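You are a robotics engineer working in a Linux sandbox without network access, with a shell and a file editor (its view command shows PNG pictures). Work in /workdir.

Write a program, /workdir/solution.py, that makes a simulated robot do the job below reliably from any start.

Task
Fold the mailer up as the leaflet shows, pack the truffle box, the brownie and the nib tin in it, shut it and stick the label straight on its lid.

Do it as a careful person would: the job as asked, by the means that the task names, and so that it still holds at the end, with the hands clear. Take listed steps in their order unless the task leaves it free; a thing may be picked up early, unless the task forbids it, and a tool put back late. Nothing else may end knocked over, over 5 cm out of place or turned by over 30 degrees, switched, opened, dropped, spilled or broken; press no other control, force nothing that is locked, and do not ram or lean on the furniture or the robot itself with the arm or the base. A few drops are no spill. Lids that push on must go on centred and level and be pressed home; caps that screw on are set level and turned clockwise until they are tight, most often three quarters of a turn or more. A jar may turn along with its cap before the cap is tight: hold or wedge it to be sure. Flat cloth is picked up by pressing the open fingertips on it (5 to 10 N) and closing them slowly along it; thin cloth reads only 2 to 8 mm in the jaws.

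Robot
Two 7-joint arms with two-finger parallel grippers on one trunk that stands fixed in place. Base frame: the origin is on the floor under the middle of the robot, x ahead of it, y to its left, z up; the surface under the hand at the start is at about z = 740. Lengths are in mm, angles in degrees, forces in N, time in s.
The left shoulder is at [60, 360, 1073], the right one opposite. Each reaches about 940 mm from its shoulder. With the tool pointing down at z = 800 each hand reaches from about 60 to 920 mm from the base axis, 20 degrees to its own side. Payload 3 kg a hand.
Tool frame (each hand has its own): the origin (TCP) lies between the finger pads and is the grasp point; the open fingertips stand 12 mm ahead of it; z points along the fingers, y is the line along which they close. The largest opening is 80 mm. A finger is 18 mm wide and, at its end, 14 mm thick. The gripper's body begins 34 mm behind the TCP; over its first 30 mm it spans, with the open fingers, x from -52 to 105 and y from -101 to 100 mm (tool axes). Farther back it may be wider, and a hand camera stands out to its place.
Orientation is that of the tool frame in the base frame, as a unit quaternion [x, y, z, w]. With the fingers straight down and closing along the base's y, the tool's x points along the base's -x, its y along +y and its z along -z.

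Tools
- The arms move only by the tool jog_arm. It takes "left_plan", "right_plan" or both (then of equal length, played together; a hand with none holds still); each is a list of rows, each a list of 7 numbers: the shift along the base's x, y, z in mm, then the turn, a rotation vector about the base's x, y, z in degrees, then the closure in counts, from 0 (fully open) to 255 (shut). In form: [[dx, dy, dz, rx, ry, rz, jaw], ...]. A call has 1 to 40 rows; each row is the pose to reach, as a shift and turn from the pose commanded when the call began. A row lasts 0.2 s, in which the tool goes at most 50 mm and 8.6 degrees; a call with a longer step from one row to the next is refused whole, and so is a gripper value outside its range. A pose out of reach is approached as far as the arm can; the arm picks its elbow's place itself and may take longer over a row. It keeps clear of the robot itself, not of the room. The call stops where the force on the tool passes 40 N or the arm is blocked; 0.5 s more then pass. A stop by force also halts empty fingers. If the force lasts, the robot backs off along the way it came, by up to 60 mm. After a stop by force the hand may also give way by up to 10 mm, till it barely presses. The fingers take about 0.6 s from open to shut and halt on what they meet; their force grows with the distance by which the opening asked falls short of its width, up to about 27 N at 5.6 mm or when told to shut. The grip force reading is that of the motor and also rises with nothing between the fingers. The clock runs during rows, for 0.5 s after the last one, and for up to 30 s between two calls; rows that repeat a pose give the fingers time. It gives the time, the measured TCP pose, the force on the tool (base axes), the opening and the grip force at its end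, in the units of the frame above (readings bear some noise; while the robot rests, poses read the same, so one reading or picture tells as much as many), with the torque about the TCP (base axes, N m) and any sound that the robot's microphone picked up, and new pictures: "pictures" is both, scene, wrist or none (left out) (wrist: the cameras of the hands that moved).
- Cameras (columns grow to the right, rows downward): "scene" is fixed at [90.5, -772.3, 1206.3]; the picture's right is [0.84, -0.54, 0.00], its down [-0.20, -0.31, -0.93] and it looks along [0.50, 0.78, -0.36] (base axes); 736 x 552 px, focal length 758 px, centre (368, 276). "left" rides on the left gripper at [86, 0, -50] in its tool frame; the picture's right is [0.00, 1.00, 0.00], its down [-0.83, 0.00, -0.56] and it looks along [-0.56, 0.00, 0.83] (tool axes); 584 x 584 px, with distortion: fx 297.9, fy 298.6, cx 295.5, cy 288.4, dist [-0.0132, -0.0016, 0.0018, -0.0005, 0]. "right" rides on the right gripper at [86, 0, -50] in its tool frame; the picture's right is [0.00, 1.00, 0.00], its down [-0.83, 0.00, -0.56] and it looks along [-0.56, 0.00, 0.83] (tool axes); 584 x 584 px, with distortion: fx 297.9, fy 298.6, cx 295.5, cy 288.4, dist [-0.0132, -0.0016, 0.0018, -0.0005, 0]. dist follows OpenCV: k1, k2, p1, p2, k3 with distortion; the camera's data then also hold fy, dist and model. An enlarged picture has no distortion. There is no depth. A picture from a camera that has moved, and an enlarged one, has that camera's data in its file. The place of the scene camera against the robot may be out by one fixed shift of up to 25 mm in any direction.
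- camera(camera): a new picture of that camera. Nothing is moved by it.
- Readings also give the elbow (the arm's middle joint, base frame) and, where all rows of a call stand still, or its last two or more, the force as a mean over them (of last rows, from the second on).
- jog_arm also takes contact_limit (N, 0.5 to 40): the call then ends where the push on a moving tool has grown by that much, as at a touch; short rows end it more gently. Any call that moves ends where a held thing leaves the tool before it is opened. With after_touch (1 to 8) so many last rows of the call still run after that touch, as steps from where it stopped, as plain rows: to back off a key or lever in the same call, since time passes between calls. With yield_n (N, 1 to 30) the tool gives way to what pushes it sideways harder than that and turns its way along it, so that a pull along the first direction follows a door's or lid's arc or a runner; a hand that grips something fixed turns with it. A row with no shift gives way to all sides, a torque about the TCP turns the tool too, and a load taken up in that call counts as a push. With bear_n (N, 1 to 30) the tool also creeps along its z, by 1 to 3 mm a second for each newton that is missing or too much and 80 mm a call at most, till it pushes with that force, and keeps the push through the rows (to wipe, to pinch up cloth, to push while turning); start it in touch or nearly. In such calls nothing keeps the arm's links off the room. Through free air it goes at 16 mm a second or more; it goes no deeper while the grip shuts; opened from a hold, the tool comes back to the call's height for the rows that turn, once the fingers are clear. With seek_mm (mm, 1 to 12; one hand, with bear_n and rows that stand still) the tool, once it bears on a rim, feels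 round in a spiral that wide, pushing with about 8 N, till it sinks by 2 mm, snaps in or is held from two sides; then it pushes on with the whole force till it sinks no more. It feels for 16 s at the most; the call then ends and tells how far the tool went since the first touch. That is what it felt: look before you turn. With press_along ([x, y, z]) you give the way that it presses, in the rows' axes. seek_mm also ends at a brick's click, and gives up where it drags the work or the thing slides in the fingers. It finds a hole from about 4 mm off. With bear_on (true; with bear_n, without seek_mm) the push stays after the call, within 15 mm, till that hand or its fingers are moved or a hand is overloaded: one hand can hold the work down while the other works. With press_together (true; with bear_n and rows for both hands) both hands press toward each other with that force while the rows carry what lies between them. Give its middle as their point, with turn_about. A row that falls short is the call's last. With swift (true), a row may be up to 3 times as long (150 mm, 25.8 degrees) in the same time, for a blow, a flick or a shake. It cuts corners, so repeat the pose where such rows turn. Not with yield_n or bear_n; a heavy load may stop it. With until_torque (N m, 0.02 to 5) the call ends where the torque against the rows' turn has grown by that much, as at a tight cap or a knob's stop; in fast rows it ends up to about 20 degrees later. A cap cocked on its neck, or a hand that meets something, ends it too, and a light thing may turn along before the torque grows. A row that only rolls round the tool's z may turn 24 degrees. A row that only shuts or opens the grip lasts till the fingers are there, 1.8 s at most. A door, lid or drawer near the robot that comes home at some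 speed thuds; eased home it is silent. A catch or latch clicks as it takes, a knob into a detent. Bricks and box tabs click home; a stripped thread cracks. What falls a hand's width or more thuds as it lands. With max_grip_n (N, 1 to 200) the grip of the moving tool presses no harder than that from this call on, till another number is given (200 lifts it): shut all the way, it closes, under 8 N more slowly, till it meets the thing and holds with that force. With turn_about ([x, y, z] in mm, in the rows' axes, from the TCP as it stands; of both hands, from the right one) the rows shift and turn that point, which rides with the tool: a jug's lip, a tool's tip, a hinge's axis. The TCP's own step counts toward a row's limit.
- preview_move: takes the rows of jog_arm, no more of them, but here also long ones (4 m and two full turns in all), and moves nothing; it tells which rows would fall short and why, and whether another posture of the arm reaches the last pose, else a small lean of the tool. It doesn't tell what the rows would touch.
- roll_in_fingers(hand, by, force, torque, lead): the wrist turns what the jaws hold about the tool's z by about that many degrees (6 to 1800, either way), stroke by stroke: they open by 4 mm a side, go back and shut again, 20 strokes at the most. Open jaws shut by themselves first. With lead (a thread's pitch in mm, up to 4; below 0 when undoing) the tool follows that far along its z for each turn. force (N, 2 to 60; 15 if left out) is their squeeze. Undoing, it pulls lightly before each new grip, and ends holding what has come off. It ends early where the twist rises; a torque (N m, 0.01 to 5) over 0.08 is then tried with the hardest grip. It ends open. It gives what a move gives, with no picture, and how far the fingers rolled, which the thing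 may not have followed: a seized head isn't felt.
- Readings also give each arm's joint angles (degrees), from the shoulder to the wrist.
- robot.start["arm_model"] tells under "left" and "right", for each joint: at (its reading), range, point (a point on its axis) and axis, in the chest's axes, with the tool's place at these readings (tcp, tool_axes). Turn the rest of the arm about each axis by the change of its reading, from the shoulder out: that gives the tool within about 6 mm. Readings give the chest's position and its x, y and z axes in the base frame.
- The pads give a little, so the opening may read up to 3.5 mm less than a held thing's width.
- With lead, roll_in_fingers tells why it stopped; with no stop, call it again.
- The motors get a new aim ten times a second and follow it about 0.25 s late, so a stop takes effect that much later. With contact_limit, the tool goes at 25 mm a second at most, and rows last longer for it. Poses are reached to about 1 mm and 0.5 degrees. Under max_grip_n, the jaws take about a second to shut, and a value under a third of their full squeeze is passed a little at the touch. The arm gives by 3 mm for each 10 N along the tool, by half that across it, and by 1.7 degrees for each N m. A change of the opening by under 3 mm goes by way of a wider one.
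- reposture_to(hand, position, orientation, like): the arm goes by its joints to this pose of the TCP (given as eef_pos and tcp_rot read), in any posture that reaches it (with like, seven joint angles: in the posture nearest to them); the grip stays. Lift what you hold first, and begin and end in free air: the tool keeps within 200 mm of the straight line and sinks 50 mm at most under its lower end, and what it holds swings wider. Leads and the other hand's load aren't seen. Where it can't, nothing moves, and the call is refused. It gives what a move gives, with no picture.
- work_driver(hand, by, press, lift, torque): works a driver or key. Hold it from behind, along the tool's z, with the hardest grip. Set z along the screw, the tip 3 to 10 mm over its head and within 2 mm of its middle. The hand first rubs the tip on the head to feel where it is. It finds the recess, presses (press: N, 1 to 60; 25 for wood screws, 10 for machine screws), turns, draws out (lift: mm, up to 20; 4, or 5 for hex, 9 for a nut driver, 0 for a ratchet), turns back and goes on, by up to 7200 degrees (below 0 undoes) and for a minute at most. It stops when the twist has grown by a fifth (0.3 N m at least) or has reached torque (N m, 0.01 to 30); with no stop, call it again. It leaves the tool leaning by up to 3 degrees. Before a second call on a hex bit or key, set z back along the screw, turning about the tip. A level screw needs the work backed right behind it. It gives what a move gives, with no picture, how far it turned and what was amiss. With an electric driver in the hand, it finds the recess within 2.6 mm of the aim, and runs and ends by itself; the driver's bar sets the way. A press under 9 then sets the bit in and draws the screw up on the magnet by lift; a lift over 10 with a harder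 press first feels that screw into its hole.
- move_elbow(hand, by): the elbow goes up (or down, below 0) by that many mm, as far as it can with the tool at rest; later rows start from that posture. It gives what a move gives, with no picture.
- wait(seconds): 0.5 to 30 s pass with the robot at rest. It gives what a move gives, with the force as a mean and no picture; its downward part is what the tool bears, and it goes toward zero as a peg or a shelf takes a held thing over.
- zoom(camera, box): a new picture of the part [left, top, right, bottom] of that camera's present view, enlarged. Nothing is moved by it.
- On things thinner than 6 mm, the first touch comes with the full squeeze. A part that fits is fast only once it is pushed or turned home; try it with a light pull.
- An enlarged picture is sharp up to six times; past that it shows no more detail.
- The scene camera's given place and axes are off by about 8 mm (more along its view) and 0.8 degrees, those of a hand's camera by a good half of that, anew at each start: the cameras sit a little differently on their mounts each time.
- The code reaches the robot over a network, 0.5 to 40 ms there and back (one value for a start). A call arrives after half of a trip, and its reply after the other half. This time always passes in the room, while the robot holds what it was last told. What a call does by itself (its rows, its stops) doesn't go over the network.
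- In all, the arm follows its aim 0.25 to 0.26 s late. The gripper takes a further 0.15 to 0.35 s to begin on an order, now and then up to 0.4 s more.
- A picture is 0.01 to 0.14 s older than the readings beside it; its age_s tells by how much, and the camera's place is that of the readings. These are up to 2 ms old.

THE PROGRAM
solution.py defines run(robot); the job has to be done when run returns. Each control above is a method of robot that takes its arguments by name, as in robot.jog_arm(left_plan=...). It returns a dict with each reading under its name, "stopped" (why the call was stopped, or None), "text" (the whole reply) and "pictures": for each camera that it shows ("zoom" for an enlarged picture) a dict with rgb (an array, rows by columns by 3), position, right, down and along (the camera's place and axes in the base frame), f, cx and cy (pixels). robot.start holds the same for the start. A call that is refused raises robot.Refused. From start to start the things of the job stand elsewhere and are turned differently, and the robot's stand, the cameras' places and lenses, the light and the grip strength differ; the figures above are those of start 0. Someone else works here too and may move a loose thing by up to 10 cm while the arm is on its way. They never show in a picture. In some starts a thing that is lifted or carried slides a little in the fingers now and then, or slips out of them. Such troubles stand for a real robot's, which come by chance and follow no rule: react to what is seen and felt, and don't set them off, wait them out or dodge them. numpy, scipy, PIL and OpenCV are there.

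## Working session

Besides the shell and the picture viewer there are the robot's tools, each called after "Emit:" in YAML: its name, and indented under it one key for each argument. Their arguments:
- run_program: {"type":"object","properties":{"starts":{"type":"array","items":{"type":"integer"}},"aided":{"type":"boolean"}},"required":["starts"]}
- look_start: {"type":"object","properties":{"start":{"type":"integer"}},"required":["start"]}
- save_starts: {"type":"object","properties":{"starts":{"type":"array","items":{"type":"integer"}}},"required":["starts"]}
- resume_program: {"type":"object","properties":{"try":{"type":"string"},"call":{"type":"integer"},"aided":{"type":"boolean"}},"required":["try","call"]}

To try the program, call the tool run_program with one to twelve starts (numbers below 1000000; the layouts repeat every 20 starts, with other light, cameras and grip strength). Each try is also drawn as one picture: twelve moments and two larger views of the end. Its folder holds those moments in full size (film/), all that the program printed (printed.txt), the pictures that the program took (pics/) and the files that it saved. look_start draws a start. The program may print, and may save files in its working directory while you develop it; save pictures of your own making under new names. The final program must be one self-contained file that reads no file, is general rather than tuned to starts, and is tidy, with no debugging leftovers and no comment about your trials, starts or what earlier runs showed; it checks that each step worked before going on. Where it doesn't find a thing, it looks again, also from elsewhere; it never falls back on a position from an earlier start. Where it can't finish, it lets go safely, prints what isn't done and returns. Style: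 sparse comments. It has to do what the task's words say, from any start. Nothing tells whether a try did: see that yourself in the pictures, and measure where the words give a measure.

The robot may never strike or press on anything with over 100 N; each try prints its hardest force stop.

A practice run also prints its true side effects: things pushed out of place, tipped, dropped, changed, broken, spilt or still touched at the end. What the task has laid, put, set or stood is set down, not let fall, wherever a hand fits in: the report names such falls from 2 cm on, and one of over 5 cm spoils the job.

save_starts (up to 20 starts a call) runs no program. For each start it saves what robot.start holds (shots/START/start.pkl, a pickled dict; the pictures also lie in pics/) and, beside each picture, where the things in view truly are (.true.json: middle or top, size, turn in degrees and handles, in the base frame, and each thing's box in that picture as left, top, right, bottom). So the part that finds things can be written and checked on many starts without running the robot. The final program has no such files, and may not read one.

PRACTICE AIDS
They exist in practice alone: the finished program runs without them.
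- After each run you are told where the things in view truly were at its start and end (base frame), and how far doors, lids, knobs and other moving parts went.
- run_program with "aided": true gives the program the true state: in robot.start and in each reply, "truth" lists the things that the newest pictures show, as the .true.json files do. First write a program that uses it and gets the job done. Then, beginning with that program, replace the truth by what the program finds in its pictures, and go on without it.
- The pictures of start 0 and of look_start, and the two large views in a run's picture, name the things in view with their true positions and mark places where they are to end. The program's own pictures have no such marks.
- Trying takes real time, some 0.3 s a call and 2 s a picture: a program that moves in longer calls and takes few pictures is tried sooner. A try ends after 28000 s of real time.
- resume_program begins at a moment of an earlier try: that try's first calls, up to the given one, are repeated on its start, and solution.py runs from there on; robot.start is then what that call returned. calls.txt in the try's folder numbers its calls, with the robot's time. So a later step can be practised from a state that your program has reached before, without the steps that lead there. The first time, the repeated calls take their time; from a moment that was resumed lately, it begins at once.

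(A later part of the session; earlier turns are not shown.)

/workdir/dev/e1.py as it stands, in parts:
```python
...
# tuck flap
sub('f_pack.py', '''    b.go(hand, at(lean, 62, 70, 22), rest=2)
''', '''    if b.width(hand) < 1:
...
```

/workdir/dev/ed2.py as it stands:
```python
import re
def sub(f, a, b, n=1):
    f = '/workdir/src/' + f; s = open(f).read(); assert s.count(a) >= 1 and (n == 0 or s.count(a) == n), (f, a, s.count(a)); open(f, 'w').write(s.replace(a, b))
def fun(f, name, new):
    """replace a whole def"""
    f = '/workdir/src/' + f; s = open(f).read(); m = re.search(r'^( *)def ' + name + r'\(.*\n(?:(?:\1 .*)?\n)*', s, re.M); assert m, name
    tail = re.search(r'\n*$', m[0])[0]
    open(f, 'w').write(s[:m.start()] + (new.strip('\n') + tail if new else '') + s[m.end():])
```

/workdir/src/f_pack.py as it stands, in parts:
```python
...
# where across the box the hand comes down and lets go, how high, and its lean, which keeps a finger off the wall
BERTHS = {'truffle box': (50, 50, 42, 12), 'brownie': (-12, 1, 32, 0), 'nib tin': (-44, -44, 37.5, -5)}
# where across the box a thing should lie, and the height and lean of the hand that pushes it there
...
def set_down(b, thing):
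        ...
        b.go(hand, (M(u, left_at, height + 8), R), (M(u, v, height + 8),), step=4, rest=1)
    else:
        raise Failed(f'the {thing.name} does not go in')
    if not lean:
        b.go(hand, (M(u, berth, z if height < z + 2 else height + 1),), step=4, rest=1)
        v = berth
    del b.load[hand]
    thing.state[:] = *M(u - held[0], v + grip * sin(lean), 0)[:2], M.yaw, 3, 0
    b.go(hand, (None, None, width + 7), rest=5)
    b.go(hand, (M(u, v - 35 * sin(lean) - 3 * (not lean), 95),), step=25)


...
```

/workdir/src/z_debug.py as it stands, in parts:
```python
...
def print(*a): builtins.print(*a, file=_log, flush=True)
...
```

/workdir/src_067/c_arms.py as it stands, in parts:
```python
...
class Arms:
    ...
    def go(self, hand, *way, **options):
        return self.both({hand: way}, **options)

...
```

```bash
cd /workdir/dev; python3 - <<'E'
from ed2 import *
sub('f_pack.py',"'brownie': (-12, 1, 32, 0)","'brownie': (-12, 0, 32, 0)")
sub('f_pack.py',"b.go(hand, (None, None, width + 7), rest=5)","b.go(hand, (None, None, width + (7 if lean else 2)), rest=5)")
E
cd /workdir; ./mk 'dict(doubt=1)'; cd dev; timeout 500 python3 mock2.py 14 2>&1 | tail -4; grep -E "fold_wing|Trouble|Done|Not done" log.txt | cut -c1-150 | head -20; python3 - <<'E'
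import numpy as np
print('left' if np.float64(560) < 575 else 'right')
E
```

```text
Trouble while trying to shut the mailer: the left wing does not fold
Trouble while trying to shut the mailer: the left wing does not fold
Not done: shut the mailer, stick the label on, press the label down.
 321 calls 602 s 3 lifts
leftgrep: log.txt: No such file or directory
```

Emit:
run_program:
  starts: [367,231,201,260,9]
  aided: true

```text
start 367: the program ran to its end; ended at 658 s after 432 calls; force stops 1, the hardest at 40 N; side effects: none; picture: runs/071_start367/film.png
truly, at the start (base frame, mm): mailer middle [569.0, -58.0, 741.0], turned -129.0 degrees; truffle box middle [595.0, 358.0, 770.0], turned -78.0 degrees; mailer inside top [572.0, -61.0, 743.0], turned -129.0 degrees; brownie middle [613.0, 275.0, 761.0], turned -75.0 degrees; nib tin middle [631.0, 195.0, 763.0], turned 12.0 degrees; label middle [603.0, -460.0, 815.0], turned -61.0 degrees; mailer right back ear middle [560.0, -206.0, 741.0], turned to 0.0 degrees (shut 90.0, open 0.0); small beech board middle [613.0, 275.0, 746.0], turned 12.0 degrees; mailer right lid wing middle [634.0, -253.0, 741.0], turned to 0.0 degrees (shut 90.0, open 0.0); mailer right wall top middle [466.0, -185.0, 741.0], turned to 0.0 degrees (shut 90.0, open 0.0); mailer right inner wall middle [445.0, -211.0, 741.0], turned to 0.0 degrees (shut 90.0, open 0.0); mailer right outer wall middle [487.0, -159.0, 741.0], turned to -0.0 degrees (shut 90.0, open 0.0); mailer left front ear middle [577.0, 89.0, 741.0], turned to -0.0 degrees (shut 90.0, open 0.0); label feeder middle [640.0, -439.0, 777.0], turned -61.0 degrees; mailer back wall middle [636.0, -113.0, 741.0], turned to -0.0 degrees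 (shut 90.0, open 0.0); mailer lid middle [703.0, -167.0, 741.0], turned to -0.0 degrees (shut 90.0, open 0.0)
truly, at the end (base frame, mm): mailer middle [474.0, 14.0, 741.0], turned -89.0 degrees; truffle box middle [473.0, 69.0, 761.0], turned -89.0 degrees; mailer inside top [478.0, 14.0, 743.0], turned -89.0 degrees; brownie middle [473.0, 14.0, 752.0], turned -88.0 degrees; nib tin middle [474.0, -30.0, 754.0], turned 13.0 degrees; label middle [603.0, -460.0, 815.0], turned -61.0 degrees; mailer right lid wing middle [538.0, -94.0, 858.0], turned to 1.1 degrees (shut 90.0, open 0.0); mailer right wall top middle [477.0, -81.0, 802.0], turned to 93.4 degrees (shut 90.0, open 0.0); mailer right outer wall middle [477.0, -84.0, 772.0], turned to 89.5 degrees (shut 90.0, open 0.0); mailer right inner wall middle [477.0, -77.0, 772.0], turned to 85.9 degrees (shut 90.0, open 0.0); mailer right front ear middle [445.0, -82.0, 771.0], turned to 89.5 degrees (shut 90.0, open 0.0); mailer right back ear middle [509.0, -80.0, 772.0], turned to 89.5 degrees (shut 90.0, open 0.0); mailer lid middle [535.0, 16.0, 857.0], turned to 0.3 degrees (shut 90.0, open 0.0); mailer tuck flap middle [538.0, 16.0, 939.0], turned to -0.0 degrees (shut 90.0, open 0.0); mailer front wall middle [417.0, 13.0, 772.0], turned to 89.3 degrees (shut 90.0, open 0.0); mailer back wall middle [532.0, 16.0, 772.0], turned to 87.7 degrees (shut 90.0, open 0.0)
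truly, parts that move: mailer right back ear turns from 90 (shut) to 0 (open) degrees: 0 at the start, -32.8 to 172 on the way, 89.5 at the end; mailer right lid wing turns from 90 (shut) to 0 (open) degrees: 0 at the start, -1.7 to 9.7 on the way, 1.1 at the end; mailer right wall top turns from 90 (shut) to 0 (open) degrees: 0 at the start, -0.1 to 97.9 on the way, 93.4 at the end; mailer right inner wall turns from 90 (shut) to 0 (open) degrees: 0 at the start, 0 to 109.9 on the way, 85.9 at the end; mailer right outer wall turns from 90 (shut) to 0 (open) degrees: -0 at the start, -0 to 90.4 on the way, 89.5 at the end; mailer left front ear turns from 90 (shut) to 0 (open) degrees: -0 at the start, -5.3 to 172 on the way, 89.5 at the end; mailer back wall turns from 90 (shut) to 0 (open) degrees: -0 at the start, -0 to 149.5 on the way, 87.7 at the end; mailer lid turns from 90 (shut) to 0 (open) degrees: -0 at the start, -1.9 to 13.7 on the way, 0.3 at the end

start 231: the program ran to its end; ended at 619 s after 403 calls; force stops 2, the hardest at 40 N; side effects: none; picture: runs/071_start231/film.png
truly, at the start (base frame, mm): mailer middle [609.0, -48.0, 741.0], turned -117.0 degrees; truffle box middle [825.0, 270.0, 770.0], turned 126.0 degrees; mailer inside top [613.0, -50.0, 743.0], turned -117.0 degrees; brownie middle [774.0, 338.0, 761.0], turned 129.0 degrees; nib tin middle [726.0, 404.0, 763.0], turned -144.0 degrees; label middle [765.0, -347.0, 815.0], turned -101.0 degrees; mailer right wall top middle [536.0, -194.0, 741.0], turned to 0.0 degrees (shut 90.0, open 0.0); mailer right inner wall middle [521.0, -223.0, 741.0], turned to 0.0 degrees (shut 90.0, open 0.0); mailer right outer wall middle [551.0, -163.0, 741.0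], turned to -0.0 degrees (shut 90.0, open 0.0); mailer right back ear middle [632.0, -193.0, 741.0], turned to 0.0 degrees (shut 90.0, open 0.0); mailer right front ear middle [479.0, -117.0, 741.0], turned to -0.0 degrees (shut 90.0, open 0.0); mailer right lid wing middle [715.0, -223.0, 741.0], turned to 0.0 degrees (shut 90.0, open 0.0); mailer back wall middle [687.0, -87.0, 741.0], turned to -0.0 degrees (shut 90.0, open 0.0); mailer left front ear middle [586.0, 98.0, 741.0], turned to -0.0 degrees (shut 90.0, open 0.0); mailer front wall middle [532.0, -9.0, 741.0], turned to 0.0 degrees (shut 90.0, open 0.0); mailer lid middle [763.0, -125.0, 741.0], turned to -0.0 degrees (shut 90.0, open 0.0)
truly, at the end (base frame, mm): mailer middle [541.0, -2.0, 741.0], turned -86.0 degrees; truffle box middle [538.0, 53.0, 761.0], turned 94.0 degrees; mailer inside top [545.0, -1.0, 743.0], turned -86.0 degrees; brownie middle [540.0, -2.0, 752.0], turned 94.0 degrees; nib tin middle [544.0, -46.0, 754.0], turned -139.0 degrees; label middle [765.0, -347.0, 815.0], turned -101.0 degrees; mailer right lid wing middle [607.0, -107.0, 858.0], turned to 1.0 degrees (shut 90.0, open 0.0); mailer left lid wing middle [572.0, 83.0, 858.0], turned to 102.5 degrees (shut 90.0, open 0.0); mailer tuck flap middle [601.0, 3.0, 939.0], turned to 0.1 degrees (shut 90.0, open 0.0); mailer left wall top middle [535.0, 93.0, 803.0], turned to 88.0 degrees (shut 90.0, open 0.0); mailer right wall top middle [548.0, -97.0, 802.0], turned to 91.9 degrees (shut 90.0, open 0.0); mailer lid middle [599.0, 3.0, 857.0], turned to -0.4 degrees (shut 90.0, open 0.0); mailer right outer wall middle [549.0, -100.0, 772.0], turned to 89.5 degrees (shut 90.0, open 0.0); mailer left outer wall middle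 [534.0, 97.0, 772.0], turned to 89.5 degrees (shut 90.0, open 0.0); mailer left inner wall middle [535.0, 90.0, 773.0], turned to 91.3 degrees (shut 90.0, open 0.0); mailer right inner wall middle [548.0, -93.0, 772.0], turned to 87.4 degrees (shut 90.0, open 0.0)
truly, parts that move: mailer right wall top turns from 90 (shut) to 0 (open) degrees: 0 at the start, 0 to 98.4 on the way, 91.9 at the end; mailer right inner wall turns from 90 (shut) to 0 (open) degrees: 0 at the start, 0 to 110.3 on the way, 87.4 at the end; mailer right outer wall turns from 90 (shut) to 0 (open) degrees: -0 at the start, -0 to 90.5 on the way, 89.5 at the end; mailer right back ear turns from 90 (shut) to 0 (open) degrees: 0 at the start, -36.2 to 172 on the way, 89.5 at the end; mailer right front ear turns from 90 (shut) to 0 (open) degrees: -0 at the start, -4.4 to 172 on the way, 89.5 at the end; mailer right lid wing turns from 90 (shut) to 0 (open) degrees: 0 at the start, -1.5 to 10.1 on the way, 1 at the end; mailer back wall turns from 90 (shut) to 0 (open) degrees: -0 at the start, -0 to 150.4 on the way, 89.4 at the end; mailer left front ear turns from 90 (shut) to 0 (open) degrees: -0 at the start, -4.4 to 172 on the way, 89.5 at the end

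start 201: the program ran to its end; ended at 647 s after 423 calls; force stops 1, the hardest at 40 N; side effects: none; picture: runs/071_start201/film.png
truly, at the start (base frame, mm): mailer middle [353.0, 95.0, 741.0], turned -98.0 degrees; truffle box middle [574.0, 489.0, 770.0], turned -54.0 degrees; mailer inside top [357.0, 95.0, 743.0], turned -98.0 degrees; brownie middle [623.0, 421.0, 761.0], turned -51.0 degrees; nib tin middle [672.0, 354.0, 763.0], turned 36.0 degrees; label middle [501.0, -352.0, 815.0], turned -70.0 degrees; small beech board middle [623.0, 421.0, 746.0], turned 36.0 degrees; mailer left inner wall middle [380.0, 290.0, 741.0], turned to 0.0 degrees (shut 90.0, open 0.0); mailer left wall top middle [375.0, 257.0, 741.0], turned to 0.0 degrees (shut 90.0, open 0.0); mailer right back ear middle [422.0, -35.0, 741.0], turned to 0.0 degrees (shut 90.0, open 0.0); mailer left back ear middle [454.0, 202.0, 741.0], turned to 0.0 degrees (shut 90.0, open 0.0); mailer right outer wall middle [336.0, -33.0, 741.0], turned to -0.0 degrees (shut 90.0, open 0.0); mailer right wall top middle [332.0, -66.0, 741.0], turned to 0.0 degrees (shut 90.0, open 0.0); mailer right inner wall middle [327.0, -99.0, 741.0], turned to 0.0 degrees (shut 90.0, open 0.0); mailer right lid wing middle [510.0, -37.0, 741.0], turned to 0.0 degrees (shut 90.0, open 0.0); mailer left lid wing middle [540.0, 180.0, 741.0], turned to 0.0 degrees (shut 90.0, open 0.0)
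truly, at the end (base frame, mm): mailer middle [431.0, 114.0, 741.0], turned -92.0 degrees; truffle box middle [433.0, 168.0, 761.0], turned -92.0 degrees; mailer inside top [435.0, 114.0, 743.0], turned -92.0 degrees; brownie middle [433.0, 112.0, 752.0], turned -92.0 degrees; nib tin middle [430.0, 69.0, 754.0], turned 34.0 degrees; label middle [501.0, -352.0, 815.0], turned -70.0 degrees; mailer right lid wing middle [485.0, 3.0, 858.0], turned to 1.0 degrees (shut 90.0, open 0.0); mailer left lid wing middle [469.0, 195.0, 858.0], turned to 103.0 degrees (shut 90.0, open 0.0); mailer tuck flap middle [489.0, 112.0, 939.0], turned to 0.2 degrees (shut 90.0, open 0.0); mailer right wall top middle [428.0, 19.0, 803.0], turned to 90.1 degrees (shut 90.0, open 0.0); mailer left wall top middle [434.0, 209.0, 803.0], turned to 88.6 degrees (shut 90.0, open 0.0); mailer lid middle [489.0, 112.0, 857.0], turned to -0.2 degrees (shut 90.0, open 0.0); mailer left back ear middle [465.0, 208.0, 771.0], turned to 89.5 degrees (shut 90.0, open 0.0); mailer right outer wall middle [428.0, 15.0, 772.0], turned to 89.5 degrees (shut 90.0, open 0.0); mailer left outer wall middle [434.0, 213.0, 772.0], turned to 89.5 degrees (shut 90.0, open 0.0); mailer right inner wall middle [428.0, 23.0, 773.0], turned to 89.3 degrees (shut 90.0, open 0.0)
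truly, parts that move: mailer left inner wall turns from 90 (shut) to 0 (open) degrees: 0 at the start, 0 to 109.1 on the way, 90.7 at the end; mailer left wall top turns from 90 (shut) to 0 (open) degrees: 0 at the start, -0.4 to 95.5 on the way, 88.6 at the end; mailer right back ear turns from 90 (shut) to 0 (open) degrees: 0 at the start, -39 to 172 on the way, 89.5 at the end; mailer left back ear turns from 90 (shut) to 0 (open) degrees: 0 at the start, -39 to 172 on the way, 89.5 at the end; mailer right outer wall turns from 90 (shut) to 0 (open) degrees: -0 at the start, -0 to 90.5 on the way, 89.5 at the end; mailer right wall top turns from 90 (shut) to 0 (open) degrees: 0 at the start, 0 to 97.2 on the way, 90.1 at the end; mailer right inner wall turns from 90 (shut) to 0 (open) degrees: 0 at the start, 0 to 109.6 on the way, 89.3 at the end; mailer right lid wing turns from 90 (shut) to 0 (open) degrees: 0 at the start, -1.7 to 10.3 on the way, 1 at the end

start 260: the program ran to its end; ended at 642 s after 413 calls; force stops 4, the hardest at 40 N; side effects: none; picture: runs/071_start260/film.png
truly, at the start (base frame, mm): mailer middle [365.0, -91.0, 741.0], turned -89.0 degrees; truffle box middle [608.0, 319.0, 770.0], turned -20.0 degrees; mailer inside top [369.0, -91.0, 743.0], turned -89.0 degrees; brownie middle [687.0, 290.0, 761.0], turned -17.0 degrees; nib tin middle [765.0, 262.0, 763.0], turned 70.0 degrees; label middle [544.0, -389.0, 815.0], turned -118.0 degrees; small beech board middle [687.0, 290.0, 746.0], turned 70.0 degrees; mailer right lid wing middle [540.0, -197.0, 741.0], turned to 0.0 degrees (shut 90.0, open 0.0); mailer leaflet middle [797.0, -147.0, 873.0], turned -86.0 degrees; mailer lid middle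 [537.0, -88.0, 741.0], turned to -0.0 degrees (shut 90.0, open 0.0); mailer right back ear middle [453.0, -209.0, 741.0], turned to 0.0 degrees (shut 90.0, open 0.0); mailer tuck flap middle [619.0, -86.0, 741.0], turned to -0.0 degrees (shut 90.0, open 0.0); mailer left lid wing middle [536.0, 22.0, 741.0], turned to 0.0 degrees (shut 90.0, open 0.0); mailer back wall middle [452.0, -89.0, 741.0], turned to -0.0 degrees (shut 90.0, open 0.0); mailer left back ear middle [448.0, 30.0, 741.0], turned to 0.0 degrees (shut 90.0, open 0.0); mailer left inner wall middle [361.0, 105.0, 741.0], turned to 0.0 degrees (shut 90.0, open 0.0)
truly, at the end (base frame, mm): mailer middle [458.0, 52.0, 741.0], turned -88.0 degrees; truffle box middle [461.0, 106.0, 761.0], turned 91.0 degrees; mailer inside top [462.0, 52.0, 743.0], turned -88.0 degrees; brownie middle [462.0, 52.0, 752.0], turned 92.0 degrees; nib tin middle [463.0, 7.0, 754.0], turned 67.0 degrees; label middle [544.0, -389.0, 815.0], turned -118.0 degrees; mailer right lid wing middle [519.0, -55.0, 858.0], turned to 1.1 degrees (shut 90.0, open 0.0); mailer left lid wing middle [491.0, 136.0, 858.0], turned to 101.7 degrees (shut 90.0, open 0.0); mailer right wall top middle [462.0, -43.0, 802.0], turned to 91.1 degrees (shut 90.0, open 0.0); mailer left wall top middle [455.0, 147.0, 803.0], turned to 88.7 degrees (shut 90.0, open 0.0); mailer right outer wall middle [462.0, -46.0, 772.0], turned to 89.5 degrees (shut 90.0, open 0.0); mailer right front ear middle [430.0, -44.0, 771.0], turned to 89.5 degrees (shut 90.0, open 0.0); mailer right inner wall middle [461.0, -39.0, 772.0], turned to 88.3 degrees (shut 90.0, open 0.0); mailer right back ear middle [493.0, -42.0, 771.0], turned to 89.5 degrees (shut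 90.0, open 0.0); mailer tuck flap middle [517.0, 54.0, 939.0], turned to -0.1 degrees (shut 90.0, open 0.0); mailer left outer wall middle [455.0, 151.0, 772.0], turned to 89.5 degrees (shut 90.0, open 0.0)
truly, parts that move: mailer right lid wing turns from 90 (shut) to 0 (open) degrees: 0 at the start, -1.6 to 10.3 on the way, 1.1 at the end; mailer lid turns from 90 (shut) to 0 (open) degrees: -0 at the start, -1.3 to 13.3 on the way, -0.2 at the end; mailer right back ear turns from 90 (shut) to 0 (open) degrees: 0 at the start, -32.8 to 172 on the way, 89.5 at the end; mailer tuck flap turns from 90 (shut) to 0 (open) degrees: -0 at the start, -0.1 to -0 on the way, -0.1 at the end; mailer left lid wing turns from 90 (shut) to 0 (open) degrees: 0 at the start, 0 to 172 on the way, 101.7 at the end; mailer back wall turns from 90 (shut) to 0 (open) degrees: -0 at the start, -0 to 149.5 on the way, 89.5 at the end; mailer left back ear turns from 90 (shut) to 0 (open) degrees: 0 at the start, -32.8 to 172 on the way, 89.5 at the end; mailer left inner wall turns from 90 (shut) to 0 (open) degrees: 0 at the start, 0 to 110.3 on the way, 90.6 at the end

start 9: the program ran to its end; ended at 652 s after 432 calls; force stops 5, the hardest at 40 N; side effects: none; picture: runs/071_start9/film.png
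truly, at the start (base frame, mm): mailer middle [471.0, 13.0, 742.0], turned -110.0 degrees; truffle box middle [433.0, 288.0, 770.0], turned 14.0 degrees; mailer inside top [475.0, 12.0, 743.0], turned -110.0 degrees; brownie middle [515.0, 308.0, 761.0], turned 17.0 degrees; nib tin middle [595.0, 327.0, 763.0], turned 104.0 degrees; label middle [517.0, -383.0, 815.0], turned -75.0 degrees; small beech board middle [515.0, 308.0, 746.0], turned 104.0 degrees; mailer left inner wall middle [538.0, 197.0, 742.0], turned to -0.0 degrees (shut 90.0, open 0.0); mailer left wall top middle [527.0, 166.0, 742.0], turned to -0.0 degrees (shut 90.0, open 0.0); mailer left outer wall middle [515.0, 134.0, 742.0], turned to 0.0 degrees (shut 90.0, open 0.0); mailer left front ear middle [432.0, 155.0, 741.0], turned to -0.0 degrees (shut 90.0, open 0.0); mailer right outer wall middle [427.0, -108.0, 742.0], turned to -0.0 degrees (shut 90.0, open 0.0); mailer right front ear middle [349.0, -70.0, 741.0], turned to 0.0 degrees (shut 90.0, open 0.0); mailer right wall top middle [415.0, -140.0, 742.0], turned to -0.0 degrees (shut 90.0, open 0.0); mailer left back ear middle [593.0, 96.0, 742.0], turned to 0.0 degrees (shut 90.0, open 0.0); mailer front wall middle [390.0, 43.0, 741.0], turned to 0.0 degrees (shut 90.0, open 0.0)
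truly, at the end (base frame, mm): mailer middle [446.0, 75.0, 741.0], turned -94.0 degrees; truffle box middle [454.0, 130.0, 761.0], turned 86.0 degrees; mailer inside top [450.0, 75.0, 743.0], turned -94.0 degrees; brownie middle [451.0, 76.0, 752.0], turned 86.0 degrees; nib tin middle [444.0, 30.0, 754.0], turned 99.0 degrees; label middle [517.0, -383.0, 815.0], turned -75.0 degrees; mailer right lid wing middle [497.0, -38.0, 858.0], turned to 1.2 degrees (shut 90.0, open 0.0); mailer right wall top middle [440.0, -20.0, 802.0], turned to 93.0 degrees (shut 90.0, open 0.0); mailer right outer wall middle [440.0, -23.0, 772.0], turned to 89.6 degrees (shut 90.0, open 0.0); mailer right inner wall middle [440.0, -16.0, 772.0], turned to 86.3 degrees (shut 90.0, open 0.0); mailer right front ear middle [408.0, -18.0, 771.0], turned to 89.5 degrees (shut 90.0, open 0.0); mailer right back ear middle [472.0, -22.0, 771.0], turned to 89.5 degrees (shut 90.0, open 0.0); mailer lid middle [505.0, 71.0, 857.0], turned to -0.1 degrees (shut 90.0, open 0.0); mailer tuck flap middle [507.0, 71.0, 939.0], turned to 0.1 degrees (shut 90.0, open 0.0); mailer left lid wing middle [489.0, 154.0, 859.0], turned to 101.7 degrees (shut 90.0, open 0.0); mailer front wall middle [390.0, 79.0, 772.0], turned to 89.9 degrees (shut 90.0, open 0.0)
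truly, parts that move: mailer left inner wall turns from 90 (shut) to 0 (open) degrees: -0 at the start, -0 to 110.8 on the way, 92 at the end; mailer left wall top turns from 90 (shut) to 0 (open) degrees: -0 at the start, -0.4 to 88.8 on the way, 87.3 at the end; mailer left outer wall turns from 90 (shut) to 0 (open) degrees: 0 at the start, 0 to 90.4 on the way, 89.5 at the end; mailer left front ear turns from 90 (shut) to 0 (open) degrees: -0 at the start, -6.3 to 172 on the way, 89.5 at the end; mailer right outer wall turns from 90 (shut) to 0 (open) degrees: -0 at the start, -0 to 90.5 on the way, 89.6 at the end; mailer right front ear turns from 90 (shut) to 0 (open) degrees: 0 at the start, -6.3 to 172 on the way, 89.5 at the end; mailer right wall top turns from 90 (shut) to 0 (open) degrees: -0 at the start, -0.1 to 98.4 on the way, 93 at the end; mailer left back ear turns from 90 (shut) to 0 (open) degrees: 0 at the start, -34.9 to 172 on the way, 89.5 at the end
```

```bash
cd /workdir; ./mk final; for d in runs/071*; do echo "## $d"; grep -E "fit mailer fold_wing|Trouble|^END|Done|Not done|Win=17" $d/log.txt | cut -c1-170; grep -A8 -E "fit brownie set_down" $d/log.txt | grep -E "set_down\+2[78]" | cut -c1-120; done
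```

```text
## runs/071_start201
[296] squeeze_flap+7 lF=[3 0 2] w=3.5 (r[0 -1 18]) lWin=172
 fit mailer fold_wing+8 0.98/191 [434. 112. -4.] err[-1.1 -0.5 -0.2] lWin=42/94
Trouble while trying to shut the mailer: the left wing does not fold
[320] squeeze_flap+7 lF=[3 2 1] w=3.5 (r[-1 -2 18]) lWin=172
 fit mailer fold_wing+8 0.96/198 [433. 113. -4.] err[-0.6 -0. 0.2] lWin=42/98
Trouble while trying to shut the mailer: the left wing does not fold
[342] squeeze_flap+7 lF=[2 0 2] w=3.6 (r[-2 0 18]) lWin=172 maile[433 113 741 -3 0] brown[435 111 752 -4 0] box[437 167 761 -4 0]
 fit mailer fold_wing+8 0.97/207 [432. 112. -3.] err[-0.8 -0.5 -0.5] lWin=41/100
Trouble while trying to shut the mailer: the left wing does not fold
[366] squeeze_flap+7 lF=[2 2 0] w=3.7 (r[-2 -1 18]) lWin=172
 fit mailer fold_wing+8 0.97/186 [432. 113. -3.] err[-0.2 0.1 0.3] lWin=43/102
Trouble while trying to shut the mailer: the left wing does not fold
[388] squeeze_flap+7 l w=3.7 (r[-2 0 17]) lWin=172 box[434 168 761 -3 0]
 fit mailer fold_wing+8 0.97/184 [431. 114. -2.] err[-0.9 -0.5 -0.2] lWin=43/103
Trouble while trying to shut the mailer: the left wing does not fold
[410] squeeze_flap+7 lF=[3 4 1] w=3.4 (r[-2 -1 20]) lWin=172 tin[430 69 754 124 0]
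 fit mailer fold_wing+8 0.97/188 [430. 114. -2.] err[-0.8 -0.2 -0.7] lWin=43/103
Trouble while trying to shut the mailer: the left wing does not fold
Not done: shut the mailer, stick the label on, press the label down.
END t=647 bro[ 2 -2 12]0 tru[ 0 54 21]0 nib[  1 -45  14]-54 lab[  86 -463   75]22 Lid=-0 Tuc=0 lInn=91 rInn=89
[242] set_down+27 l brown[472 -2 752 -5 0]
[243] set_down+28 l
## runs/071_start231
 fit mailer fold_wing+8 0.96/191 [548. 1. 0.] err[-0.4 0.5 0.3] lWin=1/1
Trouble while trying to shut the mailer: the left wing does not fold
[296] squeeze_flap+7 lF=[3 2 0] w=3.5 (r[-1 -2 20]) lWin=172
 fit mailer fold_wing+8 0.98/199 [546. 1. 1.] err[-0.5 0.6 -0.1] lWin=44/94
Trouble while trying to shut the mailer: the left wing does not fold
[320] squeeze_flap+7 lF=[3 1 3] w=3.7 (r[0 -1 18]) lWin=172
 fit mailer fold_wing+8 0.97/210 [546. 1. 1.] err[-0.5 1.2 0.3] lWin=44/98
Trouble while trying to shut the mailer: the left wing does not fold
[342] squeeze_flap+7 l w=3.7 (r[-1 -1 20]) lWin=172
 fit mailer fold_wing+8 0.97/201 [543. -1. 3.] err[-0.2 0.7 0.2] lWin=43/101
Trouble while trying to shut the mailer: the left wing does not fold
[364] squeeze_flap+7 l w=3.5 (r[0 0 22]) lWin=172
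 fit mailer fold_wing+8 0.98/195 [542. -1. 4.] err[-0.4 0.9 -0.3] lWin=42/102
Trouble while trying to shut the mailer: the left wing does not fold
[389] squeeze_flap+7 lF=[1 3 0] w=3.4 (r[0 -1 22]) lWin=172 maile[541 -2 742 4 0] brown[540 -2 752 -176 0] box[537 53 761 -176 0]
 fit mailer fold_wing+8 0.97/202 [541. -1. 4.] err[-0.2 1.2 0.2] lWin=43/102
Trouble while trying to shut the mailer: the left wing does not fold
Not done: shut the mailer, stick the label on, press the label down.
END t=619 bro[-1  0 12]0 tru[ 1 55 21]0 nib[  0 -44  14]-53 lab[ 199 -360   75]-15 Lid=-0 Tuc=0 lInn=91 rInn=87
[239] set_down+27 l brown[547 0 752 -180 0]
[240] set_down+28 l
## runs/071_start260
 fit mailer fold_wing+8 0.90/177 [459. 49. 0.] err[-0.7 -1.1 0.2] lWin=1/1
Trouble while trying to shut the mailer: the left wing does not fold
[324] squeeze_flap+7 lF=[1 3 1] w=3.7 (r[-2 -1 20]) lWin=172 box[463 104 761 -180 0]
 fit mailer fold_wing+8 0.94/204 [458. 49. 1.] err[-0.7 -1.1 -0.4] lWin=43/94
Trouble while trying to shut the mailer: the left wing does not fold
[348] squeeze_flap+7 lF=[2 2 1] w=3.6 (r[-2 -1 19]) lWin=172
 fit mailer fold_wing+8 0.94/189 [458. 49. 1.] err[-0.1 -1.3 0.4] lWin=45/98
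Trouble while trying to shut the mailer: the left wing does not fold
[372] squeeze_flap+7 lF=[3 0 1] w=3.7 (r[-3 0 22]) lWin=172
 fit mailer fold_wing+8 0.96/180 [458. 49. 2.] err[-0.5 -0.9 -0.3] lWin=43/101
Trouble while trying to shut the mailer: the left wing does not fold
[394] squeeze_flap+7 lF=[2 1 2] w=3.6 (r[-2 -2 20]) lWin=172
 fit mailer fold_wing+8 0.96/183 [458. 50. 2.] err[-0.4 -1. 0. ] lWin=44/102
Trouble while trying to shut the mailer: the left wing does not fold
Trouble while trying to shut the mailer: stopped in row 2 (left hand): the arm was blocked; the commanded pose is now the measured one
Not done: shut the mailer, stick the label on, press the label down.
END t=642 bro[ 4  0 12]0 tru[ 5 54 21]-1 nib[  3 -45  14]-25 lab[  71 -444   75]-30 Lid=-0 Tuc=-0 lInn=91 rInn=88
[256] set_down+27 l brown[477 -1 752 175 0]
[257] set_down+28 l
## runs/071_start367
 fit mailer fold_wing+8 0.97/180 [478. 16. 0.] err[1.6 1.6 0.4] lWin=2/1
Trouble while trying to shut the mailer: the left wing does not fold
[329] squeeze_flap+7 lF=[2 4 1] w=3.0 (r[-1 -1 22]) lWin=172
 fit mailer fold_wing+8 0.98/204 [478. 15. 1.] err[1.6 2.3 0.5] lWin=45/94 rTop=90/94
Trouble while trying to shut the mailer: the left wing does not fold
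[353] squeeze_flap+7 lF=[2 2 0] w=3.5 (r[-2 -1 22]) lWin=172
 fit mailer fold_wing+8 0.98/211 [477. 15. 1.] err[2.3 2.5 -0.1] lWin=44/98 rTop=90/94
Trouble while trying to shut the mailer: the left wing does not fold
[377] squeeze_flap+7 l w=3.3 (r[-2 -1 22]) lWin=172
 fit mailer fold_wing+8 0.98/208 [477. 16. 1.] err[1.6 1.5 0.2] lWin=43/100
Trouble while trying to shut the mailer: the left wing does not fold
[399] squeeze_flap+7 lF=[2 0 2] w=3.9 (r[0 0 22]) lWin=172 box[473 69 761 1 0]
 fit mailer fold_wing+8 0.99/206 [476. 16. 1.] err[2.1 1.9 0.5] lWin=44/102 rInn=90/86
Trouble while trying to shut the mailer: the left wing does not fold
[421] squeeze_flap+7 lF=[2 1 4] w=3.8 (r[-3 -2 22]) lWin=172
 fit mailer fold_wing+8 0.98/202 [476. 16. 2.] err[2.3 2.2 0.6] lWin=44/103 rInn=90/86
Trouble while trying to shut the mailer: the left wing does not fold
Not done: shut the mailer, stick the label on, press the label down.
END t=658 bro[-1  0 12]1 tru[ 0 55 21]0 nib[ -1 -44  14]-78 lab[ 121 -476   75]28 Lid=0 Tuc=-0 lInn=91 rInn=86
[259] set_down+27 l brown[462 -45 752 -5 0]
[260] set_down+28 l
## runs/071_start9
[336] squeeze_flap+7 lF=[1 4 2] w=3.4 (r[-1 0 20]) lWin=172
 fit mailer fold_wing+8 0.98/191 [449. 75. -5.] err[1.1 1.5 -0.1] lWin=42/94
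Trouble while trying to shut the mailer: the left wing does not fold
Trouble while trying to shut the mailer: stopped in row 1 (left hand): the arm was blocked; the commanded pose is now the measured one
[368] squeeze_flap+7 lF=[3 -1 2] w=3.8 (r[0 -1 18]) lWin=172
 fit mailer fold_wing+8 0.99/212 [449. 76. -5.] err[1.2 1.6 0.5] lWin=8/98
Trouble while trying to shut the mailer: the left wing does not fold
[390] squeeze_flap+7 lF=[3 2 0] w=3.7 (r[-1 -1 20]) lWin=172
 fit mailer fold_wing+8 0.98/190 [448. 76. -4.] err[1.2 1.3 -0.4] lWin=43/100
Trouble while trying to shut the mailer: the left wing does not fold
Trouble while trying to shut the mailer: stopped in row 1 (left hand): the arm was blocked; the commanded pose is now the measured one
[421] squeeze_flap+7 lF=[2 1 -1] w=3.5 (r[0 0 17]) lWin=172
 fit mailer fold_wing+8 0.98/186 [448. 76. -4.] err[0.9 1.3 -0.1] lWin=41/102
Trouble while trying to shut the mailer: the left wing does not fold
Not done: shut the mailer, stick the label on, press the label down.
END t=652 bro[ 5  1 12]0 tru[ 4 55 21]0 nib[  1 -45  14]13 lab[ 103 -452   75]19 Lid=-0 Tuc=0 lInn=92 rInn=86
[285] set_down+27 l brown[477 6 752 175 0]
[286] set_down+28 l
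```

```bash
cd /workdir; cp src_067/e_fold.py src/e_fold.py; cp src_067/f_pack.py src/f_pack.py; cp src_067/z_debug.py src/z_debug.py; cd dev; python3 - <<'E'
from ed2 import *
sub('f_pack.py',"'brownie': (-12, 1, 32, 0)","'brownie': (-12, 0, 32, 0)")
sub('f_pack.py',"b.go(hand, (None, None, width + 7), rest=5)","b.go(hand, (None, None, width + (7 if lean else 2)), rest=5)")
E
cd ..; ./mk final; diff solution.py dev/final_067.py; grep STOP runs/071*/log.txt | sed 's/: the force on the tool passed its limit//; s/(the readings.*one//; s/runs.071_start//; s/log.txt//' | cut -c1-230; grep -B7 -A3 -m1 "blocked" runs/071_start9/log.txt | cut -c1-200
```

```text
1399c1399
< BERTHS = {'truffle box': (50, 50, 42, 12), 'brownie': (-12, 0, 32, 0), 'nib tin': (-44, -44, 37.5, -5)}
---
> BERTHS = {'truffle box': (50, 50, 42, 12), 'brownie': (-12, 1, 32, 0), 'nib tin': (-44, -44, 37.5, -5)}
1580c1580
<     b.go(hand, (None, None, width + (7 if lean else 2)), rest=5)
---
>     b.go(hand, (None, None, width + 7), rest=5)
201/:[215] set_down+14 l w=39.7 box[476 54 766 -5 12] !!STOP stopped in row 15 (left hand): the force on the tool changed by as much as was asked; the commanded pose now l [471. 50. 786.] [40. 27. -2. 128. -17. 32. 48.]
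201/:[303] clear_hands+11 l (r[0 0 2]) !!LEAN the left wrist leant on something, up to 14 N !!STOP stopped in row 8 (left hand): the arm was blocked (hand on something outside); the commanded pose is now the m [497. 392. 962.] [-1
201/:[327] clear_hands+11 l (r[0 0 3]) !!LEAN the left wrist leant on something, up to 41 N !!STOP stopped in row 8 (left hand): the arm was blocked (hand on something outside); the commanded pose is now the m [493. 391. 961.] [-4
201/:[331] park+8 l r !!LEAN the left wrist leant on something, up to 32 N !!STOP stopped in row 2 (left hand): the arm was blocked; the commanded pose is now the measured one [491. 390. 980.] [-4. 13. -24. 129. 56. 97. 30.] [415.
201/:[349] clear_hands+11 l (r[-1 0 2]) !!LEAN the left wrist leant on something, up to 20 N !!STOP stopped in row 8 (left hand): the arm was blocked (hand on something outside); the commanded pose is now the m [492. 391. 958.] [-
201/:[373] clear_hands+11 l (r[0 0 2]) !!LEAN the left wrist leant on something, up to 35 N !!STOP stopped in row 8 (left hand): the arm was blocked (hand on something outside); the commanded pose is now the m [486. 391. 960.] [-1
201/:[377] park+8 lF=[-1 -2 0] r !!LEAN the left wrist leant on something, up to 36 N !!STOP stopped in row 2 (left hand): the arm was blocked; the commanded pose is now the measured one [484. 390. 983.] [-10. 11. -18. 131. 56. 96
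201/:[395] clear_hands+11 l (r[0 0 2]) !!LEAN the left wrist leant on something, up to 16 N !!STOP stopped in row 8 (left hand) at 40 N (the readings are from after the [482. 392. 958.] [-11. 12. -17. 133. 56. 92. 29.]
201/:[399] park+8 lF=[0 4 0] r !!LEAN the left wrist leant on something, up to 30 N !!STOP stopped in row 2 (left hand): the arm was blocked; the commanded pose is now the measured one [480. 392. 968.] [-11. 11. -17. 133. 56. 93. 
201/:[417] clear_hands+11 l (r[0 -1 5]) !!LEAN the left wrist leant on something, up to 23 N !!STOP stopped in row 8 (left hand): the arm was blocked (hand on something outside); the commanded pose is now the m [478. 392. 958.] [-
231/:[279] clear_hands+11 l (r[0 0 3]) !!LEAN the left wrist leant on something, up to 33 N !!STOP stopped in row 8 (left hand): the arm was blocked; the commanded pose is now the measured one [586. 292. 965.] [-6. 18. -7. 123. 70
231/:[303] clear_hands+11 l (r[0 0 2]) !!LEAN the left wrist leant on something, up to 10 N !!STOP stopped in row 8 (left hand) at 40 N (the readings are from after the [586. 292. 964.] [-10. 18. -3. 123. 69. 82. 38.]
231/:[331] park+8 lF=[-2 2 2] rF=[-2 0 2] !!LEAN the left wrist leant on something, up to 40 N !!STOP stopped in row 2 (left hand): the arm was blocked (hand on something outside); the commanded pose is now the m [578. 290. 973.] 
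231/:[353] park+8 l rF=[-1 3 2] !!LEAN the left wrist leant on something, up to 45 N !!STOP stopped in row 2 (left hand): the arm was blocked; the commanded pose is now the measured one [564. 291. 972.] [-17. 14. 4. 129. 70. 80. 3
231/:[371] clear_hands+11 l (r[0 0 3]) !!LEAN the left wrist leant on something, up to 8 N !!STOP stopped in row 8 (left hand) at 40 N (the readings are from after the [565. 292. 966.] [-19. 14. 7. 129. 69. 78. 38.]
231/:[396] clear_hands+11 l (r[0 0 1]) !!LEAN the left wrist leant on something, up to 25 N !!STOP stopped in row 8 (left hand): the arm was blocked; the commanded pose is now the measured one [562. 292. 966.] [-12. 14. -0. 130. 7
260/:[309] clear_hands+11 l (r[0 0 2]) !!LEAN the left wrist leant on something, up to 25 N !!STOP stopped in row 6 (left hand): the arm was blocked; the commanded pose is now the measured one [495. 292. 934.] [-11. 11. -4. 139. 6
260/:[313] park+8 l r !!LEAN the left wrist leant on something, up to 26 N !!STOP stopped in row 2 (left hand): the arm was blocked; the commanded pose is now the measured one [494. 292. 949.] [-11. 9. -4. 139. 67. 81. 32.] [457. 
260/:[331] clear_hands+11 l (r[0 -1 2]) !!LEAN the left wrist leant on something, up to 9 N !!STOP stopped in row 6 (left hand) at 40 N (the readings are from after the [500. 292. 932.] [-13. 12. -1. 138. 68. 80. 30.]
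260/:[355] clear_hands+11 l (r[0 0 2]) !!LEAN the left wrist leant on something, up to 11 N !!STOP stopped in row 6 (left hand) at 40 N (the readings are from after the [494. 292. 932.] [-16. 11. 1. 140. 68. 79. 29.]
260/:[379] clear_hands+11 l (r[1 -1 2]) !!LEAN the left wrist leant on something, up to 31 N !!STOP stopped in row 6 (left hand): the arm was blocked; the commanded pose is now the measured one [492. 292. 931.] [-18. 10. 4. 140. 6
260/:[383] park+8 l r !!LEAN the left wrist leant on something, up to 18 N !!STOP stopped in row 3 (left hand) at 40 N (the readings are from after the [490. 292. 972.] [-18. 4. 3. 141. 68. 81. 34.] [459. -134. 897.] [-6. 20. 10. 
260/:[401] clear_hands+11 l (r[0 0 2]) !!LEAN the left wrist leant on something, up to 37 N !!STOP stopped in row 6 (left hand): the arm was blocked (hand on something outside); the commanded pose is now the m [485. 292. 936.] [-1
260/:[405] park+8 lF=[-3 -3 1] rF=[-3 0 3] !!LEAN the left wrist leant on something, up to 21 N !!STOP stopped in row 3 (left hand) at 40 N (the readings are from after the [482. 292. 961.] [-20. 5. 5. 142. 67. 81. 32.] [456. -138
260/:[406] shut+2 l r !!LEAN the left wrist leant on something, up to 15 N !!STOP stopped in row 2 (left hand): the arm was blocked; the commanded pose is now the measured one [480. 291. 959.] [-20. 5. 4. 143. 67. 80. 32.] [455. -
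260/:[409] clear_hands+11 l !!LEAN the left wrist leant on something, up to 26 N !!STOP stopped in row 4 (left hand): the arm was blocked (hand on something outside); the commanded pose is now the m [477. 291. 964.] [-20. 5. 4. 14
260/:[413] park+8 l r !!LEAN the left wrist leant on something, up to 22 N !!STOP stopped in row 2 (left hand): the arm was blocked; the commanded pose is now the measured one [475. 291. 969.] [-20. 4. 4. 143. 67. 82. 33.] [456. -
367/:[312] clear_hands+11 l (r[0 0 2]) !!LEAN the left wrist leant on something, up to 13 N !!STOP stopped in row 8 (left hand) at 40 N (the readings are from after the [516. 292. 954.] [-2. 11. -13. 136. 69. 83. 32.]
367/:[336] clear_hands+11 l (r[-1 0 3]) !!LEAN the left wrist leant on something, up to 23 N !!STOP stopped in row 8 (left hand): the arm was blocked; the commanded pose is now the measured one [516. 292. 955.] [-5. 11. -9. 136. 6
367/:[360] clear_hands+11 l (r[0 -1 1]) !!LEAN the left wrist leant on something, up to 32 N !!STOP stopped in row 8 (left hand): the arm was blocked; the commanded pose is now the measured one [514. 292. 956.] [-10. 10. -5. 136. 
367/:[384] clear_hands+11 l (r[0 0 2]) !!LEAN the left wrist leant on something, up to 29 N !!STOP stopped in row 8 (left hand): the arm was blocked; the commanded pose is now the measured one [514. 292. 953.] [-13. 10. -1. 136. 6
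367/:[388] park+8 l r !!LEAN the left wrist leant on something, up to 25 N !!STOP stopped in row 3 (left hand): the arm was blocked; the commanded pose is now the measured one [512. 279. 972.] [-12. 7. -0. 138. 69. 81. 35.] [474. 
367/:[406] clear_hands+11 l (r[0 0 2]) !!LEAN the left wrist leant on something, up to 40 N !!STOP stopped in row 8 (left hand): the arm was blocked (hand on something outside); the commanded pose is now the m [504. 292. 956.] [-1
367/:[410] park+8 lF=[-2 3 1] rF=[-2 1 2] !!LEAN the left wrist leant on something, up to 17 N !!STOP stopped in row 2 (left hand): the arm was blocked; the commanded pose is now the measured one [501. 291. 961.] [-16. 8. 1. 138. 
367/:[428] clear_hands+11 l (r[1 0 3]) !!LEAN the left wrist leant on something, up to 33 N !!STOP stopped in row 8 (left hand): the arm was blocked (hand on something outside); the commanded pose is now the m [505. 292. 958.] [-1
367/:[432] park+8 lF=[-3 -4 2] rF=[-2 1 3] !!LEAN the left wrist leant on something, up to 21 N !!STOP stopped in row 2 (left hand): the arm was blocked; the commanded pose is now the measured one [505. 292. 968.] [-17. 8. 3. 138.
9/:[47] lift_front+21 (l[-1 1 1]) rF=[-3 0 0] Fro=6 maile[375 -40 742 1 0] !!STOP stopped in row 3 (left hand) at 40 N (the readings are from after the [240. -35. 768.] [91. 21. -34. 157. -51. -1. 111.]
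9/:[64] lift_front+21 (l[-2 1 6]) r Fro=7 maile[378 -39 741 1 0] !!STOP stopped in row 2 (left hand) at 40 N (the readings are from after the [249. -43. 755.] [46. 21. 10. 160. -2. -4. 54.]
9/:[343] clear_hands+11 l (r[-1 0 3]) !!LEAN the left wrist leant on something, up to 41 N !!STOP stopped in row 8 (left hand): the arm was blocked; the commanded pose is now the measured one [513. 341. 953.] [-16. 15. -4. 130. 59
9/:[347] park+8 lF=[-2 -3 0] r !!LEAN the left wrist leant on something, up to 16 N !!STOP stopped in row 2 (left hand): the arm was blocked; the commanded pose is now the measured one [511. 341. 959.] [-16. 14. -4. 130. 59. 89. 3
9/:[348] shut+2 l r !!LEAN the left wrist leant on something, up to 19 N !!STOP stopped in row 1 (left hand): the arm was blocked; the commanded pose is now the measured one [512. 341. 958.] [-16. 14. -4. 130. 59. 89. 32.] [425. -
9/:[351] clear_hands+11 l !!LEAN the left wrist leant on something, up to 24 N !!STOP stopped in row 3 (left hand): the arm was blocked; the commanded pose is now the measured one [511. 341. 962.] [-16. 14. -4. 130. 58. 90. 33.]
9/:[375] clear_hands+11 l (r[1 0 2]) !!LEAN the left wrist leant on something, up to 15 N !!STOP stopped in row 8 (left hand) at 40 N (the readings are from after the [513. 341. 951.] [-18. 15. -2. 130. 59. 88. 31.]
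9/:[379] park+8 l r !!LEAN the left wrist leant on something, up to 25 N !!STOP stopped in row 2 (left hand) at 40 N (the readings are from after the [512. 341. 965.] [-18. 13. -2. 130. 58. 88. 33.] [429. -106. 875.] [18. 20. -8. 
9/:[397] clear_hands+11 l (r[0 0 2]) !!LEAN the left wrist leant on something, up to 26 N !!STOP stopped in row 8 (left hand): the arm was blocked; the commanded pose is now the measured one [509. 341. 951.] [-20. 14. 0. 131. 58. 
9/:[401] park+8 lF=[-1 7 4] r !!LEAN the left wrist leant on something, up to 18 N !!STOP stopped in row 3 (left hand): the arm was blocked; the commanded pose is now the measured one [508. 341. 984.] [-20. 10. 0. 131. 58. 89. 34.
9/:[402] shut+2 l r !!LEAN the left wrist leant on something, up to 15 N !!STOP stopped in row 1 (left hand): the arm was blocked; the commanded pose is now the measured one [510. 341. 983.] [-20. 10. -0. 131. 58. 90. 35.] [432. -
9/:[428] clear_hands+11 l (r[0 1 1]) !!LEAN the left wrist leant on something, up to 35 N !!STOP stopped in row 8 (left hand): the arm was blocked; the commanded pose is now the measured one [505. 340. 952.] [-22. 14. 2. 131. 58. 
9/:[432] park+8 l r !!LEAN the left wrist leant on something, up to 23 N !!STOP stopped in row 2 (left hand) at 40 N (the readings are from after the [504. 340. 966.] [-22. 12. 2. 132. 58. 88. 33.] [429. -106. 874.] [9. 21. 0. 148
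[337] squeeze_flap+9 l (r[-1 0 20]) lWin=132
[338] squeeze_flap+10 l (r[-2 0 20]) lWin=94
[339] fold_wing+6 l (r[-2 0 21]) Bac=89
 fit mailer fold_wing+8 0.98/191 [449. 75. -5.] err[1.1 1.5 -0.1] lWin=42/94
Trouble while trying to shut the mailer: the left wing does not fold
[341] clear_hands+8 l (r[0 0 20])
[342] clear_hands+9 l (r[-2 0 20])
[343] clear_hands+11 l (r[-1 0 3]) !!LEAN the left wrist leant on something, up to 41 N !!STOP stopped in row 8 (left hand): the arm was blocked; the commanded pose is now the measured one [513. 341. 
Could not back the left hand out: stopped in row 8 (left hand): the arm was blocked; the commanded pose is now the measured one
[344] clear_hands+8 rF=[-1 1 4] !!LEAN the left wrist leant on something, up to 5 N
[345] clear_hands+9 rF=[-1 0 5]
```

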